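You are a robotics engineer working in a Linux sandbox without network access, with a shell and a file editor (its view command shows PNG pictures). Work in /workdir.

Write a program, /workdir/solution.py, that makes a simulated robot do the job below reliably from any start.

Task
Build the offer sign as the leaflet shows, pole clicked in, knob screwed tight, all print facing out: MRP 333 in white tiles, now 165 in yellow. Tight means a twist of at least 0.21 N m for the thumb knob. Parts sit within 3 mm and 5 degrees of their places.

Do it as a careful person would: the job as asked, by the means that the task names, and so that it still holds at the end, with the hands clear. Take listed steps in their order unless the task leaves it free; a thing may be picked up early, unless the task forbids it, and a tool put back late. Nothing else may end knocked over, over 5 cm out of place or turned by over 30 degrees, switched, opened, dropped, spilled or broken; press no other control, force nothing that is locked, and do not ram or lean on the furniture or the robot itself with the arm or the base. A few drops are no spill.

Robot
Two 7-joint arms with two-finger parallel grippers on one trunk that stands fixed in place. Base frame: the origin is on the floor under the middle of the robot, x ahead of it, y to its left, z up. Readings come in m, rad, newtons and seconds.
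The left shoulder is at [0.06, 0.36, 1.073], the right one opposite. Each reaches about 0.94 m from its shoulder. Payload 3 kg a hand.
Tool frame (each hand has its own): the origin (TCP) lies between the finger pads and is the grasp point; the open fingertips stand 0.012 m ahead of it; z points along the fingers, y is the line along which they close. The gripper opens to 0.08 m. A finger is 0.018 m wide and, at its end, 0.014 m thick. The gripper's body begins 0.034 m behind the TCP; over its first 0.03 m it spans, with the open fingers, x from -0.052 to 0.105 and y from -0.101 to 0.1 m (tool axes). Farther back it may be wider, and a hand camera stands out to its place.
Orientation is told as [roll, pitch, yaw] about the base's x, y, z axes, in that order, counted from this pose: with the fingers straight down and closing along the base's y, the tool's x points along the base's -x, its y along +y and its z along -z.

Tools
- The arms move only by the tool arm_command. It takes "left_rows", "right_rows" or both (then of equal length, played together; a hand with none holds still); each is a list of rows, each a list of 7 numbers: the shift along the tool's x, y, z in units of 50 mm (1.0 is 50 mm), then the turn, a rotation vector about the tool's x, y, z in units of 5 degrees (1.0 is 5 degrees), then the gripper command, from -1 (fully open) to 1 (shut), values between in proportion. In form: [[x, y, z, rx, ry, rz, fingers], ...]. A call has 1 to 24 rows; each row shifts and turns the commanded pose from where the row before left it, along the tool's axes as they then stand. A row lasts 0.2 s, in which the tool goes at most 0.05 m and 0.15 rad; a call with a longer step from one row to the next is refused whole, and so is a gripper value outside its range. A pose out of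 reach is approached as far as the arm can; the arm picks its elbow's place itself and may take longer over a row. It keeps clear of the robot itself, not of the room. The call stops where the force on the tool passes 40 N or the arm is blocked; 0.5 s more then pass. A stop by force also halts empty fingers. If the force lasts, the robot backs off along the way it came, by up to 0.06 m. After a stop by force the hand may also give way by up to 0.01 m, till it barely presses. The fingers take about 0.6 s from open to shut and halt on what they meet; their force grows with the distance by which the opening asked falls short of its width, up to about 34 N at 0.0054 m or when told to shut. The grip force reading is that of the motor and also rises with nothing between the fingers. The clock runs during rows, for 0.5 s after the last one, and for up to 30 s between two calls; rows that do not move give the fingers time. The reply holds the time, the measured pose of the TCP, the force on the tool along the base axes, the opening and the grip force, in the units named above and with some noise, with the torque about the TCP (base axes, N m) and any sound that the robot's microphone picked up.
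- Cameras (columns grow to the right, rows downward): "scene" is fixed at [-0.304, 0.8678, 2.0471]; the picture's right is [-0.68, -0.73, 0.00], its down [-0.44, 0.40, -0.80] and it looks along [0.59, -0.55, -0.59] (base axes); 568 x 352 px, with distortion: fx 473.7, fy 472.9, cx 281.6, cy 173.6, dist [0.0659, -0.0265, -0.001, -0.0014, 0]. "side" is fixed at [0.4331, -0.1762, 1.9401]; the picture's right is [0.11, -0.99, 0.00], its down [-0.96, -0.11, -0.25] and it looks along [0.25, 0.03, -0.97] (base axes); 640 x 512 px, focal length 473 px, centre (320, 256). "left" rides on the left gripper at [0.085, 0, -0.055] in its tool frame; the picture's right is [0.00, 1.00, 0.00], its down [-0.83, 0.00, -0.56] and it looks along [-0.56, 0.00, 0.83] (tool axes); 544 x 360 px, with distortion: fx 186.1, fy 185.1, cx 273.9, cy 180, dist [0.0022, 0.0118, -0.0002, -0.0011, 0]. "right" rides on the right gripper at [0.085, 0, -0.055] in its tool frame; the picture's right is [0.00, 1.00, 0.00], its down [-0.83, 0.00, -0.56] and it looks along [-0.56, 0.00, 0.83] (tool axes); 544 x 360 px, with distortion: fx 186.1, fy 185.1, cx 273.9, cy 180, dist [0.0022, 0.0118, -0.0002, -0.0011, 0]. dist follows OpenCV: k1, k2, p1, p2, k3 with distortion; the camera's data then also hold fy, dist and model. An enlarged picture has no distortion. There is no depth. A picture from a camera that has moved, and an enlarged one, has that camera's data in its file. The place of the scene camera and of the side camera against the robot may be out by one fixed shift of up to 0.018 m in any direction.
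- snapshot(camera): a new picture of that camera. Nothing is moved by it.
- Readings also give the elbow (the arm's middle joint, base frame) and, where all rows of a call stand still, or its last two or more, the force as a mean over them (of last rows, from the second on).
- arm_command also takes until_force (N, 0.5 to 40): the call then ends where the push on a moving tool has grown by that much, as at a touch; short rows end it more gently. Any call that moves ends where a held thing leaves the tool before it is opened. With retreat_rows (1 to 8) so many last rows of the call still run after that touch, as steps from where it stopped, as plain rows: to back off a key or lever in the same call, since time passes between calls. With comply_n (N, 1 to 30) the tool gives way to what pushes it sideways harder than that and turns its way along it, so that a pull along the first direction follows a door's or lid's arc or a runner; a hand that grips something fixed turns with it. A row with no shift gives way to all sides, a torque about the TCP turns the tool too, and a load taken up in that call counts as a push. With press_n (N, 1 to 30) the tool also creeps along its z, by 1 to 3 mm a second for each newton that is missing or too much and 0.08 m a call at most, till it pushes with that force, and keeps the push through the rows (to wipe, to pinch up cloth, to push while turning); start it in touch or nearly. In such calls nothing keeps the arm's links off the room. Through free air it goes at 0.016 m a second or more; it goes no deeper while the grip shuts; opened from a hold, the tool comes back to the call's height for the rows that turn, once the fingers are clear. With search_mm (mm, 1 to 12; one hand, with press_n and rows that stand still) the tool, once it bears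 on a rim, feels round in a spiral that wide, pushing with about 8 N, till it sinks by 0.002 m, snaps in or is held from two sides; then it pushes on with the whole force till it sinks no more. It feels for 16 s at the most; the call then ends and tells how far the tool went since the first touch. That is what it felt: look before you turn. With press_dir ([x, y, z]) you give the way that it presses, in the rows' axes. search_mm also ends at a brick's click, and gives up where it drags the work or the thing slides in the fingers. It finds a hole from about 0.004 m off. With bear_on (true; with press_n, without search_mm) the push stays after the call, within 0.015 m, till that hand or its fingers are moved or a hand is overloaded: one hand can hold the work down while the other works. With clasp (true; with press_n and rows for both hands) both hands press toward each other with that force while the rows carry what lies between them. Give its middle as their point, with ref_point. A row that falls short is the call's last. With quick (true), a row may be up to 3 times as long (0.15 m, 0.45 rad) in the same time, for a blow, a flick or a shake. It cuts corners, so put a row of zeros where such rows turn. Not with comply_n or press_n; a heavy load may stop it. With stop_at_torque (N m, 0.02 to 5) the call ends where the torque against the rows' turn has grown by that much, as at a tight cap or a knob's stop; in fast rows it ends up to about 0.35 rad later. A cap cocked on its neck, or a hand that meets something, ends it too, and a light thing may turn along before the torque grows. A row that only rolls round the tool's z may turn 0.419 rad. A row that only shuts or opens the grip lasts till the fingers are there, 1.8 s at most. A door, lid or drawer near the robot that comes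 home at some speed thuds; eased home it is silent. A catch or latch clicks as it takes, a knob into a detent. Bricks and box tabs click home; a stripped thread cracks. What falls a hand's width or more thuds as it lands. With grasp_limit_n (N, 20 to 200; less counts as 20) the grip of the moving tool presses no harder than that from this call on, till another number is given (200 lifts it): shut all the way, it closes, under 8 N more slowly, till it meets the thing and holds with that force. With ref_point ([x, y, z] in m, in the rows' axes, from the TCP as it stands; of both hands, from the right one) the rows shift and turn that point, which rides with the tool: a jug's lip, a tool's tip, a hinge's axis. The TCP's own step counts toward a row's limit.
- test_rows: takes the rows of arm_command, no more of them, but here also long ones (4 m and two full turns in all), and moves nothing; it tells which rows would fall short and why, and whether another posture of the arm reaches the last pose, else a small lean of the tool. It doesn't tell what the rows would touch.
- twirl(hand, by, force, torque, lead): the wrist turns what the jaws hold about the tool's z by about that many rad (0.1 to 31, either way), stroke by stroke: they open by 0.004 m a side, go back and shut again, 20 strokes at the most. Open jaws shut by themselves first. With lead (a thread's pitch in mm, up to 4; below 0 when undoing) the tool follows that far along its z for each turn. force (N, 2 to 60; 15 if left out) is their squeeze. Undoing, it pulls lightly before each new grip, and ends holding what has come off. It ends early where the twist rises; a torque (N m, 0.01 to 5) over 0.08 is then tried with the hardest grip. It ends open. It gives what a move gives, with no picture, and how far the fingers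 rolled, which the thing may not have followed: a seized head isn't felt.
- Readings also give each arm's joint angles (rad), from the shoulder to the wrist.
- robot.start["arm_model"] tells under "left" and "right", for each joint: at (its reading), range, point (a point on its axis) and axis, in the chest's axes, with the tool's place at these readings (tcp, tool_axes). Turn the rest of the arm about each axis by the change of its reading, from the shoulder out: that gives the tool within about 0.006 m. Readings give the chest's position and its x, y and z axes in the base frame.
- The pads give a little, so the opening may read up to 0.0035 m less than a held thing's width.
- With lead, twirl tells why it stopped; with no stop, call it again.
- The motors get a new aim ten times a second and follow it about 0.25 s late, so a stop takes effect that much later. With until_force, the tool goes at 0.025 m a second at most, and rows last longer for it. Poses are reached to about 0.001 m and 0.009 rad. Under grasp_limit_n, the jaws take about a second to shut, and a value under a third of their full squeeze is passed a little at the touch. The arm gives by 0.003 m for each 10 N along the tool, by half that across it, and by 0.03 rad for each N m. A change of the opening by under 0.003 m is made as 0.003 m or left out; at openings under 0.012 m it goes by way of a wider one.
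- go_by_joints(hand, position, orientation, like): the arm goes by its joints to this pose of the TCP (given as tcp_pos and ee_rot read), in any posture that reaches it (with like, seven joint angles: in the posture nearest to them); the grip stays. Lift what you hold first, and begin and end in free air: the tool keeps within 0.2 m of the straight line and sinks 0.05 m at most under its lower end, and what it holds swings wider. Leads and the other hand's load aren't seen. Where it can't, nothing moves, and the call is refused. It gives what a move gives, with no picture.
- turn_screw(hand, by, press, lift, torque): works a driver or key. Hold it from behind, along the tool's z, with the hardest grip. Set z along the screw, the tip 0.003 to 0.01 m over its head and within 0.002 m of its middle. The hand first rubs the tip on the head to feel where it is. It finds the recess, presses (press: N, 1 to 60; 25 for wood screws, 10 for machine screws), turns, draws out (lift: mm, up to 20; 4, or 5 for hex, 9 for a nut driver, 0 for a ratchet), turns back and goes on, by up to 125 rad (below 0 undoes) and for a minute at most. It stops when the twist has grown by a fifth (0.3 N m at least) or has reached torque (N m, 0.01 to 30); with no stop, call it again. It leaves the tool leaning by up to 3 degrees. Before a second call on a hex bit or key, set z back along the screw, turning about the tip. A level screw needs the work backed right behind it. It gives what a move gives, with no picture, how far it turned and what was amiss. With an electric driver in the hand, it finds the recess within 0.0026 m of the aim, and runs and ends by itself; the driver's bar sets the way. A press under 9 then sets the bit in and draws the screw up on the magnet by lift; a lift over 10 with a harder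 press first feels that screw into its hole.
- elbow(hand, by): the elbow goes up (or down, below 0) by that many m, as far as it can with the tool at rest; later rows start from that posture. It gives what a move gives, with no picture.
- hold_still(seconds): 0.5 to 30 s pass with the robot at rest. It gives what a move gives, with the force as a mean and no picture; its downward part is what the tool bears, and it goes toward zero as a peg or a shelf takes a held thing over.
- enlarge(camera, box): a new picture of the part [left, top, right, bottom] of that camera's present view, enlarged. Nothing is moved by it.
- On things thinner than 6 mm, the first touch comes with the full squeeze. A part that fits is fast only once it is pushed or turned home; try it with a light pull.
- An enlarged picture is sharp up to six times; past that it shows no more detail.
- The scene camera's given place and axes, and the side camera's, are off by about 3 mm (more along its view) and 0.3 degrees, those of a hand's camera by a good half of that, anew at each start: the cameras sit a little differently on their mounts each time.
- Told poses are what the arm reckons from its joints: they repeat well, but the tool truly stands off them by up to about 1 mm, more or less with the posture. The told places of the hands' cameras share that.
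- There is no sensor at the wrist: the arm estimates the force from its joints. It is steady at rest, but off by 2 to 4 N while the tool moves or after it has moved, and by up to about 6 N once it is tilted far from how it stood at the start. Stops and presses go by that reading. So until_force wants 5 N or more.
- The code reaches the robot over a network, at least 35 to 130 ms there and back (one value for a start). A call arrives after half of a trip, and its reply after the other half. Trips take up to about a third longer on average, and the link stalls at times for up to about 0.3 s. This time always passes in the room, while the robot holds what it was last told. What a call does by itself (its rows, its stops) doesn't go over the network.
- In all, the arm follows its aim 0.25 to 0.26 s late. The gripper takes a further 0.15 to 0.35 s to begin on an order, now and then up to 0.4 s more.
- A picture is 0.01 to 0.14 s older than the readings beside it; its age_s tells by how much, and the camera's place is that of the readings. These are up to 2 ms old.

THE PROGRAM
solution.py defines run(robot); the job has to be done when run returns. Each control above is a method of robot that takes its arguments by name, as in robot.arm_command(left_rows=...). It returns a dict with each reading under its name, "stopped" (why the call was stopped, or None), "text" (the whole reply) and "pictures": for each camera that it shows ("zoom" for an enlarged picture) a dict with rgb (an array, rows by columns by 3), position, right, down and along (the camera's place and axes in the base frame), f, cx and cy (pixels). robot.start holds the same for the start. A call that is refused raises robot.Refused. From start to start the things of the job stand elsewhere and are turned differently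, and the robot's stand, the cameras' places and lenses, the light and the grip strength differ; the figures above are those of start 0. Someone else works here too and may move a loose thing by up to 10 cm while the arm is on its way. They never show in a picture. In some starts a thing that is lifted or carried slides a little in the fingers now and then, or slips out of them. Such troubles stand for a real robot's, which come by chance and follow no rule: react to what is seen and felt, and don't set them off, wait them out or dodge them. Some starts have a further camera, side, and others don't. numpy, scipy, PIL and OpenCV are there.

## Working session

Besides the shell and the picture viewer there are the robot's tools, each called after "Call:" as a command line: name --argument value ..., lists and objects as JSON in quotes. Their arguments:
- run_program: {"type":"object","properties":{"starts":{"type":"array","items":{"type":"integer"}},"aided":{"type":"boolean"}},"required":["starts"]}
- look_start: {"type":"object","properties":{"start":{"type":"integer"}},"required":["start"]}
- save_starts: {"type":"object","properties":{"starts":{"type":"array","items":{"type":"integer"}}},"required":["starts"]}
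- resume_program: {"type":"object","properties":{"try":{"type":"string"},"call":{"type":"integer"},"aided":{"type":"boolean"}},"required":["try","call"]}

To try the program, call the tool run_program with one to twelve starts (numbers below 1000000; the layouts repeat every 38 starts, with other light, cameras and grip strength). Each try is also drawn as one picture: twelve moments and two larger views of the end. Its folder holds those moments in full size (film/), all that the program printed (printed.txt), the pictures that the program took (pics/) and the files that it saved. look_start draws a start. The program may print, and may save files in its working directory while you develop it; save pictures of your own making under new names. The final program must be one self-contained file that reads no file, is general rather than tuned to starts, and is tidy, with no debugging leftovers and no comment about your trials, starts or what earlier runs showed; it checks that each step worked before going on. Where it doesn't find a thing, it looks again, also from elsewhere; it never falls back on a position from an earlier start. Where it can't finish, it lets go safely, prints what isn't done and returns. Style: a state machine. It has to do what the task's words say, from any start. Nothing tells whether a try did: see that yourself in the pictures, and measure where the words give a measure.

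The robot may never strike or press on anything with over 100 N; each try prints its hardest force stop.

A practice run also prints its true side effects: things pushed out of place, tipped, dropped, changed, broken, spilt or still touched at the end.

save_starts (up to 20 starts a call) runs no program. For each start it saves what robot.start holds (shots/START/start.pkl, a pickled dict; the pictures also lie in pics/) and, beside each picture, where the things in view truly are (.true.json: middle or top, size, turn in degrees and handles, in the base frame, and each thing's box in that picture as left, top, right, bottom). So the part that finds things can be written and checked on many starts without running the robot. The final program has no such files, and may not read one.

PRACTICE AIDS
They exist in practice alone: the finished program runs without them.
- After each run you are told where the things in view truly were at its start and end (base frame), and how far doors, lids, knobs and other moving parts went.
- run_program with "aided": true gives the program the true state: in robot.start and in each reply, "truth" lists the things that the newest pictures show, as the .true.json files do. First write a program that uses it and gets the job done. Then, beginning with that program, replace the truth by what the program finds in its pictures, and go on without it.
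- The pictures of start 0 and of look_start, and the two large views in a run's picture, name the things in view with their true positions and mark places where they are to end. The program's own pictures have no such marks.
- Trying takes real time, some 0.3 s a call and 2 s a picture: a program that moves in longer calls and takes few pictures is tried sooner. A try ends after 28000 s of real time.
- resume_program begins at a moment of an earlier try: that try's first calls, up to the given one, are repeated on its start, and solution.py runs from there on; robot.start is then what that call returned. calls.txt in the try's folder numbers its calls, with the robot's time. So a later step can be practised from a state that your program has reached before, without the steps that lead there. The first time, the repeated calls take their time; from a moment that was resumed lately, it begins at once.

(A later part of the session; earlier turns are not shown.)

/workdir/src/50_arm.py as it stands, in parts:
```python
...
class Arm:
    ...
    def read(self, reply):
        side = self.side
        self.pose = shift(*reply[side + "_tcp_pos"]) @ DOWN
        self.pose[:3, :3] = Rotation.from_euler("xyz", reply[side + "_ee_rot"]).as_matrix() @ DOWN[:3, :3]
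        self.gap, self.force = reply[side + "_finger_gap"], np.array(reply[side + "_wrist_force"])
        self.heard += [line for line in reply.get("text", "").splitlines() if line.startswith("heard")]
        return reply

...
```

```bash
cd /workdir && cat >> dev/core.py <<'EOF'
def use(name):
    exec(compile(open(f'/workdir/dev/{name}.py').read().split('\nif __name__')[0],name,'exec'),globals())
EOF
sed -i "1s/.*/exec(open('\/workdir\/dev\/core.py').read()); use('plan38')/" dev/why.py; sed -i "1s/.*/exec(open('\/workdir\/dev\/core.py').read()); use('survey11')/" dev/plan38.py; python3 dev/why.py
```

```text
0 knob [657.0 -395.0 876.0] h45.0 t0.0 -> [776.2 -115.0 1061.2] h-11.0 t0.0
   R 10/0.1  cam [-0.7 -0.7 -0.2] z [ 0.1  0.1 -1. ] | take parts holder:f-3,disc:f-10,disc:h-14 | leave 
   R 10/0.1  cam [ 1.  -0.3  0.2] z [ 0.2 -0.  -1. ] | take parts holder:f-1,name plate:h-2,disc:h-20 | leave 
   R 10/0.1  cam [-1.   0.3 -0.2] z [ 0.2 -0.  -1. ] | take parts holder:f-1,name plate:h-2 | leave 
   R 10/0.1  cam [-1.  -0.3 -0.2] z [ 0.2  0.  -1. ] | take parts holder:f-1 | leave 
   R 10/0.1  cam [-0.3 -1.  -0.2] z [ 0.   0.2 -1. ] | take parts holder:f-3,disc:f-18,disc:h-22 | leave 
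   R 10/0.1  cam [ 0.7 -0.7  0.2] z [ 0.1 -0.1 -1. ] | take parts holder:f-3,name plate:f-3,name plate:h-7,disc:h-13 | leave 
   R 10/0.1  cam [-0.7  0.7 -0.2] z [ 0.1 -0.1 -1. ] | take parts holder:f-3,name plate:f-3,name plate:h-7 | leave 
   R 10/0.1  cam [ 0.3 -1.  -0.2] z [-0.   0.2 -1. ] | take parts holder:f-3,disc:f-18,disc:h-22 | leave 
16 knob [925.0 -459.0 876.0] h10.0 t0.0 -> [777.9 -117.8 1061.2] h3.0 t0.0
   R 40/0.4  cam [-0.8 -0.1 -0.6] z [ 0.6  0.1 -0.8] | take station:h-21,parts holder:h-8,disc:arm-27 | leave 
   R 40/0.4  cam [ 0.7 -0.3  0.6] z [ 0.6 -0.2 -0.8] | take station:h-6,disc:arm-40 | leave 
   R 40/0.4  cam [-0.7  0.3 -0.6] z [ 0.6 -0.2 -0.8] | take station:h-21,parts holder:h-4,disc:arm-40 | leave 
   R 30/0.5  cam [ 0.8 -0.3  0.5] z [ 0.5 -0.2 -0.9] | take station:h-0,disc:arm-8 | leave 
   R 30/0.5  cam [-0.8  0.3 -0.5] z [ 0.5 -0.2 -0.9] | take station:h-1,parts holder:h-3,disc:arm-8 | leave 
20 knob [976.0 -440.0 876.0] h68.0 t0.0 -> [754.4 -61.3 1061.2] h-10.0 t0.0
11 frame [847.9 -390.3 882.5] h92.0 t0.0 -> [758.8 -112.7 942.4] h-5.0 t0.0
33 frame [844.7 -153.0 883.5] h0.0 t0.0 -> [761.0 73.5 942.4] h-2.0 t0.0
25 name plate [651.0 -181.0 883.5] h-4.0 t0.0 -> [707.1 46.1 1047.8] h1.0 t0.0
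   L 18/0.2  cam [ 0.1  0.9 -0.3] z [-0.  -0.3 -1. ] | take frame:h-20,frame:arm-7 | leave 
   R 18/0.3  cam [-0.1 -0.9 -0.3] z [ 0.   0.3 -1. ] | take disc:h-2 | leave 
   L 27/0.3  cam [ 0.1  0.9 -0.5] z [-0.  -0.5 -0.9] | take frame:h-20,frame:arm-19 | leave 
   R 27/0.3  cam [-0.1 -0.9 -0.5] z [ 0.   0.5 -0.9] | take disc:h-2 | leave 
   L  9/0.3  cam [ 0.1  1.  -0.2] z [-0.  -0.2 -1. ] | take frame:h-14 | leave 
   L 36/0.4  cam [ 0.1  0.8 -0.6] z [-0.  -0.6 -0.8] | take frame:h-20,frame:arm-22 | leave 
   R 36/0.4  cam [-0.1 -0.8 -0.6] z [ 0.   0.6 -0.8] | take parts holder:h-4,disc:h-2 | leave frame:h-5
   R  9/0.4  cam [-0.1 -1.  -0.2] z [ 0.   0.2 -1. ] | take disc:h-2 | leave 
3 name plate [695.0 -205.0 883.5] h0.0 t0.0 -> [710.8 25.1 1047.8] h4.0 t0.0
   R 18/0.2  cam [-0.  -1.  -0.3] z [ 0.   0.3 -1. ] | take disc:h-2 | leave 
   R 27/0.3  cam [-0.  -0.9 -0.5] z [ 0.   0.5 -0.9] | take disc:h-2 | leave 
   R  9/0.3  cam [-0.  -1.  -0.2] z [ 0.   0.2 -1. ] | take disc:h-2 | leave 
   R 36/0.4  cam [-0.  -0.8 -0.6] z [ 0.   0.6 -0.8] | take parts holder:h-4,disc:h-2 | leave frame:h-5
   R 18/0.4  cam [-0.  -1.  -0.3] z [ 0.   0.3 -1. ] | take disc:h-2 | leave knob:f-3
   R 45/0.5  cam [-0.  -0.7 -0.7] z [ 0.   0.7 -0.7] | take parts holder:h-5,disc:h-6 | leave frame:h-15
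   R  9/0.5  cam [-0.  -1.  -0.2] z [ 0.   0.2 -1. ] | take disc:h-2 | leave knob:f-3
   L 45/0.5  cam [ 0.   0.7 -0.7] z [-0.  -0.7 -0.7] | take foot:h-4,pole:arm-23,frame:f-7,frame:h-41,frame:arm-50,knob:arm-23 | leave 
```

```bash
cd /workdir && ls && wc -l src/* dev/* && cat src/00_head.py src/10_geometry.py src/20_shape.py
```

```text
build.py
dev
mont.py
pics
runs
shots
solution.py
src
start0
tab.py
v
    11 src/00_head.py
    82 src/10_geometry.py
   162 src/20_shape.py
   191 src/30_parts.py
   282 src/40_vision.py
    43 src/45_digits.py
   242 src/50_arm.py
    98 src/60_world.py
    81 src/65_grips.py
    37 dev/core.py
    35 dev/dbg.py
  1906 dev/digits.pkl
    18 dev/digits.py
    22 dev/e1.py
    14 dev/e10.py
    47 dev/e11.py
    35 dev/e2.py
    28 dev/e3.py
    57 dev/e4.py
    35 dev/e5.py
    10 dev/e6.py
    24 dev/e7.py
    22 dev/e8.py
    61 dev/e9.py
    40 dev/fitfinger.py
    39 dev/fitframe.py
    76 dev/fitmodels.py
    15 dev/geo.py
    71 dev/lib0.py
    30 dev/plan38.py
    31 dev/survey11.py
    12 dev/t1.py
     8 dev/t2.py
    11 dev/truthworld.py
    26 dev/why.py
  3902 total
"""Builds the offer sign as its leaflet shows."""

import math
from collections import namedtuple
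from functools import cached_property, lru_cache
from itertools import product

import cv2
import numpy as np
from scipy.spatial import ConvexHull
from scipy.spatial.transform import Rotation


# ---------------------------------------------------------------------------
# Geometry.  A pose is a 4x4 matrix.  Lengths are in m, but shapes are drawn in mm.
# ---------------------------------------------------------------------------

MM = 1e-3
DEG = math.pi / 180
EX, EY, EZ = np.eye(3)


def shift(x=0.0, y=0.0, z=0.0):
    pose = np.eye(4)
    pose[:3, 3] = x, y, z
    return pose


def turn(axis, angle=1.0):
    pose = np.eye(4)
    pose[:3, :3] = cv2.Rodrigues(np.asarray(axis, float) * angle)[0]
    return pose


def invert(pose):
    inverse = np.eye(4)
    inverse[:3, :3] = pose[:3, :3].T
    inverse[:3, 3] = -pose[:3, :3].T @ pose[:3, 3]
    return inverse


def carry(pose, points):
    return np.asarray(points, float) @ pose[:3, :3].T + pose[:3, 3]


def unit(vectors):
    vectors = np.asarray(vectors, float)
    return vectors / np.maximum(np.linalg.norm(vectors, axis=-1, keepdims=True), 1e-12)


def rotation_between(start, end):
    """Rotation vector, in base axes, that turns one pose into the other."""
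    return Rotation.from_matrix(end[:3, :3] @ start[:3, :3].T).as_rotvec()


def angle_between(start, end):
    return float(np.linalg.norm(rotation_between(start, end)))


def distance(start, end):
    return float(np.linalg.norm(start[:3, 3] - end[:3, 3]))


def nudged(pose, move=(0, 0, 0), rotation=(0, 0, 0)):
    """The pose moved along, and turned in place about, the base axes."""
    result = turn(rotation) @ pose
    result[:3, 3] = pose[:3, 3] + move
    return result


def raised(pose, height):
    return nudged(pose, (0, 0, height))


def between(start, end, share):
    return nudged(start, (end[:3, 3] - start[:3, 3]) * share, rotation_between(start, end) * share)


def standing(position, heading):
    """Pose of an upright part.  With heading 0 its print faces the robot."""
    return shift(*position) @ turn(EZ, heading - math.pi / 2)


def heading_of(pose):
    return math.atan2(pose[0, 0], -pose[1, 0])


def tilt_of(pose):
    return math.acos(min(1.0, max(-1.0, pose[2, 2])))


def wrapped(angle, period=2 * math.pi):
    return (angle + period / 2) % period - period / 2


# ---------------------------------------------------------------------------
# Shapes: edges to be matched with pictures, coloured skin, and convex solids
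# that hide things from a camera and stand in the way of a hand.
# ---------------------------------------------------------------------------

class Solid:
    """A convex body given by its corners."""

    def __init__(self, corners):
        self.corners = np.asarray(corners, float)
        planes = np.unique(np.round(ConvexHull(self.corners).equations, 7), axis=0)
        self.normals, self.offsets = planes[:, :3], -planes[:, 3]

    def depth(self, points):
        """How far each point lies outside (a lower bound); below 0 inside."""
        return (points @ self.normals.T - self.offsets).max(axis=1)

    def hides(self, eye, points, shrink=0.35 * MM):
        """Which of the points have this body between them and the eye."""
        room = self.offsets - shrink - points @ self.normals.T
        rate = (eye - points) @ self.normals.T
        rate[np.abs(rate) < 1e-12] = 1e-12
        reach = room / rate
        enter = np.where(rate < 0, reach, 0.0).max(axis=1)
        leave = np.where(rate > 0, reach, 1.0).min(axis=1)
        return enter < leave


class Shape:
    """A part's model.  x points to its right, y to its back and z up; drawn in mm."""

    def __init__(self, spacing=3.0):
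        self.spacing = spacing
        self.points, self.tangents, self.radii = np.zeros((0, 3)), np.zeros((0, 3)), np.zeros(0)
        self.skin, self.solids = {}, []

    def _add_edge(self, points, tangents, radius=0.0):
        self.points = np.vstack([self.points, np.asarray(points) * MM])
        self.tangents = np.vstack([self.tangents, np.broadcast_to(tangents, np.shape(points))])
        self.radii = np.append(self.radii, np.full(len(points), radius * MM))

    def line(self, start, end, radius=0.0):
        """A straight edge; with a radius, the two outlines of a rod about it."""
        start, end = np.array(start, float), np.array(end, float)
        count = int(np.linalg.norm(end - start) / self.spacing + 0.987)
        points = start + np.outer((np.arange(count) + 0.5) / count, end - start)
        for side in ((radius, -radius) if radius else (0.0,)):
            self._add_edge(points, unit(end - start), side)

    def ring(self, centre, radius, axis=2, count=None):
        count = count or max(10, int(2 * math.pi * radius / self.spacing + 0.987))
        angles = (np.arange(count) + 0.5) * 2 * math.pi / count
        spokes = np.insert(np.c_[np.cos(angles), np.sin(angles)], axis, 0.0, axis=1)
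        self._add_edge(np.array(centre) + radius * spokes, np.cross(np.eye(3)[axis], spokes))

    def rectangle(self, centre, half_x, half_y, corner=0.0):
        """The straight sides of a level rectangle with rounded corners."""
        x, y, z = centre
        for side in (-1, 1):
            self.line((x - half_x + corner, y + side * half_y, z), (x + half_x - corner, y + side * half_y, z))
            self.line((x + side * half_x, y - half_y + corner, z), (x + side * half_x, y + half_y - corner, z))

    def prism(self, polygon, axis, low, high, edges=True):
        ends = [np.insert(np.array(polygon, float), axis, level, axis=1) for level in (low, high)]
        self.solids.append(Solid(np.vstack(ends) * MM))
        if edges:
            for index in range(len(polygon)):
                self.line(ends[0][index], ends[1][index])
                for end in ends:
                    self.line(end[index - 1], end[index])

    def box(self, xs, ys, zs, edges=True):
        corners = [(xs[0], ys[0]), (xs[1], ys[0]), (xs[1], ys[1]), (xs[0], ys[1])]
        self.prism(corners, 2, *zs, edges=edges)

    def cylinder(self, centre, radius, low, high, axis=2):
        angles = np.arange(24) * math.pi / 12
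        self.prism(np.array(centre) + radius * np.c_[np.cos(angles), np.sin(angles)], axis, low, high, edges=False)
        ends = [np.insert(np.array(centre, float), axis, level) for level in (low, high)]
        self.line(*ends, radius=radius)
        for end in ends:
            self.ring(end, radius, axis)

    def post(self, centre, half_x, half_y, corner, low, high):
        """An upright bar with rounded corners."""
        x, y = centre
        polygon = []
        for quarter, (side_x, side_y) in enumerate(((1, 1), (-1, 1), (-1, -1), (1, -1))):
            axis = (x + side_x * (half_x - corner), y + side_y * (half_y - corner))
            self.line((*axis, low), (*axis, high), radius=corner)
            for angle in (quarter + np.array([0, 0.5, 1])) * math.pi / 2:
                polygon.append((axis[0] + corner * math.cos(angle), axis[1] + corner * math.sin(angle)))
        self.prism(polygon, 2, low, high, edges=False)
        for level in (low, high):
            self.rectangle((x, y, level), half_x, half_y, corner * 0.7)

    def paint(self, colour, xs, ys, zs, counts=(5, 1, 5)):
        """Marks a patch of the surface as having a colour."""
        grid = np.meshgrid(*[np.linspace(*span, count) for span, count in zip((xs, ys, zs), counts)])
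        points = np.stack(grid, axis=-1).reshape(-1, 3) * MM
        self.skin[colour] = np.vstack([self.skin.get(colour, np.zeros((0, 3))), points])

    def add(self, other, pose):
        self.points = np.vstack([self.points, carry(pose, other.points)])
        self.tangents = np.vstack([self.tangents, other.tangents @ pose[:3, :3].T])
        self.radii = np.append(self.radii, other.radii)
        self.solids += [Solid(carry(pose, solid.corners)) for solid in other.solids]
        for colour, points in other.skin.items():
            self.skin[colour] = np.vstack([self.skin.get(colour, np.zeros((0, 3))), carry(pose, points)])
        return self

    @cached_property
    def corners(self):
        return np.vstack([solid.corners for solid in self.solids])

    @cached_property
    def middle(self):
        return (self.corners.min(axis=0) + self.corners.max(axis=0)) / 2

    @cached_property
    def size(self):
        """Radius of a ball about the middle that holds the shape."""
        return float(np.linalg.norm(self.corners - self.middle, axis=1).max())

    @cached_property
    def hull(self):
        low, high = self.corners.min(axis=0), self.corners.max(axis=0)
        return Solid(list(product(*zip(low, high))))

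    def hides(self, pose, eye, points):
        back = invert(pose)
        eye, points = carry(back, eye), carry(back, points)
        hidden = self.hull.hides(eye, points)
        if hidden.any():
            hidden[hidden] = np.any([solid.hides(eye, points[hidden]) for solid in self.solids], axis=0)
        return hidden

    def nearest(self, pose, points, most):
        """The least distance of the points from this shape, as far as it is under most."""
        points = carry(invert(pose), points)
        points = points[self.hull.depth(points) < most]
        return min([most] + [float(solid.depth(points).min()) for solid in self.solids if len(points)])

    def outline(self, pose, eye):
        """Edge points and tangents in the base frame; those of rods depend on the eye."""
        points, tangents = carry(pose, self.points), self.tangents @ pose[:3, :3].T
        sight = eye - points
        sight -= tangents * np.sum(sight * tangents, axis=1, keepdims=True)
        sine = self.radii / np.maximum(np.linalg.norm(sight, axis=1), 0.02)
        spokes = np.cross(tangents, unit(sight)) * np.sqrt(1 - sine ** 2)[:, None] + unit(sight) * sine[:, None]
        return points + self.radii[:, None] * spokes, tangents


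def clearance(bodies, obstacles, most):
    """The least distance between two lists of (shape, pose), as far as it is under most."""
    for (shape, pose), (other, place) in product(bodies, obstacles):
        if other.nearest(place, carry(pose, [shape.middle]), shape.size + most) < shape.size + most:
            most = other.nearest(place, carry(pose, shape.points), most)
            most = shape.nearest(pose, carry(place, other.points), most)
    return most
```

```bash
cd /workdir && cat src/30_parts.py src/45_digits.py
```

```text
# ---------------------------------------------------------------------------
# The parts of the sign, their holders, the work station and the hand.
# Each part has its origin in the middle of its lower end.
# ---------------------------------------------------------------------------

TABLE_TOP, HOLDER_TOP = 0.876, 0.884
TABLE_FRONT = -112.0
SLOT_DEPTH, THREAD_PITCH = 15.5, 1.0
YELLOW_SLOTS = [(29.1 + 47.8 * index, -68.0, 4.0) for index in (-1, 0, 1)]
WHITE_SLOTS = [(43.0 + 37.9 * index, -44.0, 64.0) for index in (-1, 0, 1)]
PLATE_SLOT, DISC_SLOT = (-43.7, -20.1, 105.5), (65.9, -20.1, 105.5)
RACK_WHITE = [(57.0 * index, -28.0, 8.0) for index in range(-2, 3)]
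RACK_YELLOW = [(57.0 * index, 28.0, 8.0) for index in range(-2, 3)]
HOLDER_PLATE, HOLDER_DISC, HOLDER_POLE = (-70.0, -75.0, 8.0), (40.0, -55.0, 8.0), (118.0, 80.0, 8.0)
POLE_IN_FOOT, FRAME_ON_POLE, KNOB_ON_POLE = (0, 0, 12.0), (0, 0, 54.5), (0, 0, 173.4)


def at(place):
    """The pose of a place that is given in mm."""
    return shift(*np.array(place) * MM)


def add_slot(shape, place, width):
    x, y, floor = place
    half, rim = width / 2, floor + SLOT_DEPTH
    shape.box((x - half - 2.6, x + half + 2.6), (y - 5.2, y + 5.2), (floor, rim), edges=False)
    shape.rectangle((x, y, rim), half + 3.2, 5.2, 3.0)
    shape.rectangle((x, y, rim), half + 1.9, 3.9, 2.3)


def make_foot():
    shape = Shape(4.0)
    shape.box((-94.7, 94.7), (-106.7, 22.7), (0.3, 11.7))
    shape.spacing = 1.5
    shape.post((0, 0), 13.2, 13.2, 4.0, 12, 48)
    shape.rectangle((0, 0, 48), 10.8, 10.8, 2.5)
    shape.paint("light", (-85, 85), (-98, 14), (12, 12), (7, 5, 1))
    return shape


def make_pole():
    shape = Shape(4.0)
    shape.post((0, 0), 8, 8, 1.2, 0, 170)
    shape.spacing = 1.2
    for level in (0, 170):
        shape.rectangle((0, 0, level), 7.9, 7.9, 1.5)
    shape.cylinder((0, 0), 2.9, 170, 181)
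    return shape


def make_frame():
    shape = Shape()
    wall = [(-73.5, 0), (12, 0), (12, 30), (-11, 105.5), (-25.7, 105.5), (-73.5, 15)]
    for span in ((-107, -104.1), (104.1, 107)):
        shape.prism(wall, 0, *span)
    for ys, zs in (((-73.5, -46.3), (0.3, 3.5)), ((-49.7, -46.3), (3.5, 64.4)), ((-49.7, -22.4), (61, 64.4)),
                   ((-25.8, -22.4), (64.4, 105.5)), ((-25.8, -11), (102.1, 105.5))):
        shape.box((-104.1, 104.1), ys, zs, edges=False)
    for y, z in ((-73.5, 3.5), (-49.7, 3.5), (-49.7, 64.4), (-25.8, 64.4), (-25.8, 105.5), (-11, 105.5),
                 (-11, 102.1), (-22.4, 61), (-46.3, 0.3)):
        shape.line((-104.1, y, z), (104.1, y, z))
    for places, width in ((YELLOW_SLOTS, 40), (WHITE_SLOTS, 30), ([PLATE_SLOT], 110), ([DISC_SLOT], 30)):
        for place in places:
            add_slot(shape, place, width)
    shape.spacing = 1.5
    shape.post((0, 0), 11.7, 11.7, 4.0, 69.3, 115.5)
    shape.box((-11.9, 11.9), (-11.9, 11.9), (115.5, 118.9))
    shape.ring((0, 0, 118.9), 3.9)
    for y, zs in ((-49.7, (25, 58)), (-46.3, (10, 55)), (-25.8, (84, 100)), (-22.4, (70, 98))):
        shape.paint("green", (-30, 95), (y, y), zs, (6, 1, 2))
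    for x in (-107, 107):
        shape.paint("green", (x, x), (-45, -10), (15, 60), (1, 2, 2))
    return shape


def make_knob():
    shape = Shape(1.5)
    shape.cylinder((0, 0), 8, 0, 8)
    shape.cylinder((0, 0), 14, 8, 24)
    shape.ring((0, 0, 24), 3.3, count=24)
    shape.paint("dark", (-7, 7), (-7, 7), (24, 24), (3, 3, 1))
    return shape


def make_card(width, height, colour):
    shape = Shape(1.5 if width < 50 else 2.5)
    shape.box((0.1 - width / 2, width / 2 - 0.1), (-1.9, 1.9), (0.1, height - 0.1))
    for y in (-1.9, 1.9):
        for x in (3.5 - width / 2, width / 2 - 3.5):
            shape.paint(colour, (x, x), (y, y), (SLOT_DEPTH + 4, height - 4), (1, 1, 4))
        shape.paint(colour, (3.5 - width / 2, width / 2 - 3.5), (y, y), (height - 2.5, height - 2.5), (4, 1, 1))
    return shape


def make_disc():
    shape = Shape(2.0)
    shape.cylinder((0, 55), 35.9, -1.9, 1.9, axis=1)
    shape.box((-14.9, 14.9), (-1.9, 1.9), (0.1, 22))
    star = [((32.8, 23.8)[index % 2] * math.sin(index * math.pi / 14), -1.9,
             55 + (32.8, 23.8)[index % 2] * math.cos(index * math.pi / 14)) for index in range(29)]
    for start, end in zip(star, star[1:]):
        shape.line(start, end)
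    for z in (42, 68):
        shape.paint("yellow", (-14, 14), (-1.9, -1.9), (z, z), (5, 1, 1))
    shape.paint("red", (-20, 20), (1.9, 1.9), (35, 75), (3, 1, 3))
    return shape


def make_holder(half_x, half_y, slots):
    shape = Shape(6.0)
    shape.box((-half_x, half_x), (-half_y, half_y), (0, 8))
    for place, width in slots:
        add_slot(shape, place, width)
    return shape


def make_station():
    """The table and all that stands round the work, about the middle of the tile rack."""
    shape = Shape()
    shape.box((-600, 1200), (TABLE_FRONT, 600), (-60, 0), edges=False)
    shape.box((-600, 1200), (278, 600), (295, 900), edges=False)
    shape.box((-600, 1200), (325, 600), (0, 295), edges=False)
    shape.box((765, 825), (268, 325), (0, 295), edges=False)
    shape.box((885, 1200), (150, 325), (0, 295), edges=False)
    shape.box((435, 545), (152, 238), (0, 33), edges=False)
    shape.box((-475, -365), (150, 325), (0, 295), edges=False)
    shape.box((-800, -560), (40, 325), (0, 295), edges=False)
    leaflet = Shape()
    leaflet.prism([(-97, 0), (97, 0), (60, 266), (30, 266)], 0, -210, 210, edges=False)
    return shape.add(leaflet, at((-57, 200, 0)) @ turn(EZ, 12 * DEG))


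def assembly(base, *pieces):
    shape = Shape().add(base, np.eye(4))
    for piece, place in pieces:
        shape.add(piece, at(place))
    return shape


FOOT, POLE, FRAME, KNOB, DISC = make_foot(), make_pole(), make_frame(), make_knob(), make_disc()
WHITE_TILE, YELLOW_TILE = make_card(30, 43, "light"), make_card(40, 61, "yellow")
PLATE = make_card(110, 45, "purple")
RACK = make_holder(145, 50, [(place, 30) for place in RACK_WHITE] + [(place, 40) for place in RACK_YELLOW])
HOLDER = make_holder(135, 100, [(HOLDER_PLATE, 110), (HOLDER_DISC, 30)])
HOLDER.box((106, 130), (68, 92), (8, 38), edges=False)
STATION = make_station()
FULL_RACK = assembly(RACK, *[(WHITE_TILE, place) for place in RACK_WHITE], *[(YELLOW_TILE, place) for place in RACK_YELLOW])
FULL_HOLDER = assembly(HOLDER, (PLATE, HOLDER_PLATE), (DISC, HOLDER_DISC), (POLE, HOLDER_POLE))


def finger_marks(gap):
    """The edges by which the fingers show in the hand's own camera, in tool axes."""
    shape = Shape(1.5)
    for side in (-1, 1):
        for ends in (((8.82, 9.43, 8.0), (8.82, 9.43, -4.5)), ((8.82, 14.33, 8.0), (8.82, 14.33, -4.5)),
                     ((8.82, 2, 9.3), (8.82, 13, 9.3)), ((8.82, 2, -5.82), (8.82, 8.5, -5.82)),
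                     ((-8.82, 2, -5.82), (-8.82, 7, -5.82)), ((7.5, 8, -6.33), (-7.5, 8, -6.33)),
                     ((9, 8.9, -7.7), (9, 17.07, -20)), ((-9, 8.6, -7.5), (-9, 13.06, -16)),
                     ((9, 16.58, -7.7), (9, 24.94, -20))):
            shape.line(*[(x, side * (gap / MM / 2 + y), z) for x, y, z in ends])
    shape.box((-18, 18), (-102, 102), (-105, -34), edges=False)
    return shape


@lru_cache(maxsize=None)
def finger_shape(gap_mm):
    shape = Shape(4.0)
    for side in (-1, 1):
        inner = side * gap_mm / 2
        pad = [(-8.9, -6), (8.9, -6), (8.9, 9.3), (5.5, 12), (-5.5, 12), (-8.9, 9.3)]
        shape.prism(pad, 1, inner, inner + side * 14.3)
        shank = [(8, -6), (15.6, -6), (26.5, -23), (26.5, -34), (10, -34)]
        shape.prism([(inner + side * y, z) for y, z in shank], 0, -9.5, 9.5)
    shape.box((-18, 18), (-102, 102), (-105, -34), edges=False)
    return shape


def make_hand():
    """The gripper's body with its camera and wrist, in tool axes, and 4 mm of air round it."""
    shape = Shape(9.0)
    shape.box((-22, 22), (-106, 106), (-109, -30))
    shape.box((-56, -18), (-20, 20), (-84, -39))
    shape.prism([(67, -41), (110, -41), (110, -83), (28, -104), (18, -81)], 1, -20, 20)
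    shape.cylinder((0, 0), 49, -200, -101)
    shape.box((-24, 24), (-88, -40), (-152, -105))
    return shape


HAND = make_hand()


# ---------------------------------------------------------------------------
# The digits on the tiles.
# ---------------------------------------------------------------------------

DIGITS = "1235678"
GLYPHS = np.array([list(word) for word in """
    ########## ...####... ..######.. #########. ...#####.. ########## ..######..
    ########## .########. .########. #########. .########. ########## .########.
    ########## .########. ########## #########. .########. ########## .###..###.
    ...####### ####..#### .##...#### ###....... ###....##. ......#### ####..####
    ...####### ......#### ......#### ###....... ###....... .....####. .###..###.
    ...####### ......###. .....####. ########.. ###.####.. .....####. .########.
    ...####### .....####. ....####.. #########. #########. ....####.. .########.
    ...####### .....###.. ....#####. ####..#### ########## ....####.. .########.
    ...####### ....###... ......#### ......#### ####...### ...####... ####..####
    ...####### ...####... ......#### ......#### ####...### ...####... ###....###
    ...####### .#####.... ####..#### ####..#### ####..#### ..####.... ####..####
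    ...####### #########. ########## #########. .######### ..####.... ##########
    ...####### ########## .########. .########. .########. .#####.... .########.
    ...####### ########## ..######.. ..#####... ...####... .####..... ..#####...
""".split()]).reshape(14, len(DIGITS), 10).transpose(1, 0, 2) == "#"


def read_digit(shape, pose, view):
    """The digit on the front of a tile, or None."""
    right, _, top = shape.corners.max(axis=0) / MM
    x, z = np.meshgrid(np.arange(2.5 - right, right - 2.5, 0.4), np.arange(top - 1.5, SLOT_DEPTH + 1.5, -0.4))
    pixels = view.project(carry(pose, np.stack([x, np.full_like(x, -2), z], axis=-1) * MM))[0]
    if not view.inside(pixels, 0).all():
        return None
    face = cv2.GaussianBlur(view.sample(view.rgb[..., 1].astype(np.float32), pixels), (0, 0), 1.0)
    dark, bright = np.percentile(face, (5, 80))
    count, labels, boxes, _ = cv2.connectedComponentsWithStats((face < (dark + bright) / 2).astype(np.uint8))
    if count < 2 or dark > 0.7 * bright:
        return None
    largest = 1 + np.argmax(boxes[1:, cv2.CC_STAT_AREA])
    left, upper, width, height = boxes[largest, :4]
    ink = (labels == largest)[upper:upper + height, left:left + width].astype(np.float32)
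    ink = cv2.resize(ink, (10, 14), interpolation=cv2.INTER_AREA)
    misfits = np.abs(GLYPHS - ink).mean(axis=(1, 2))
    return DIGITS[np.argmin(misfits)] if misfits.min() < 0.2 and height > 0.6 * len(face) else None
```

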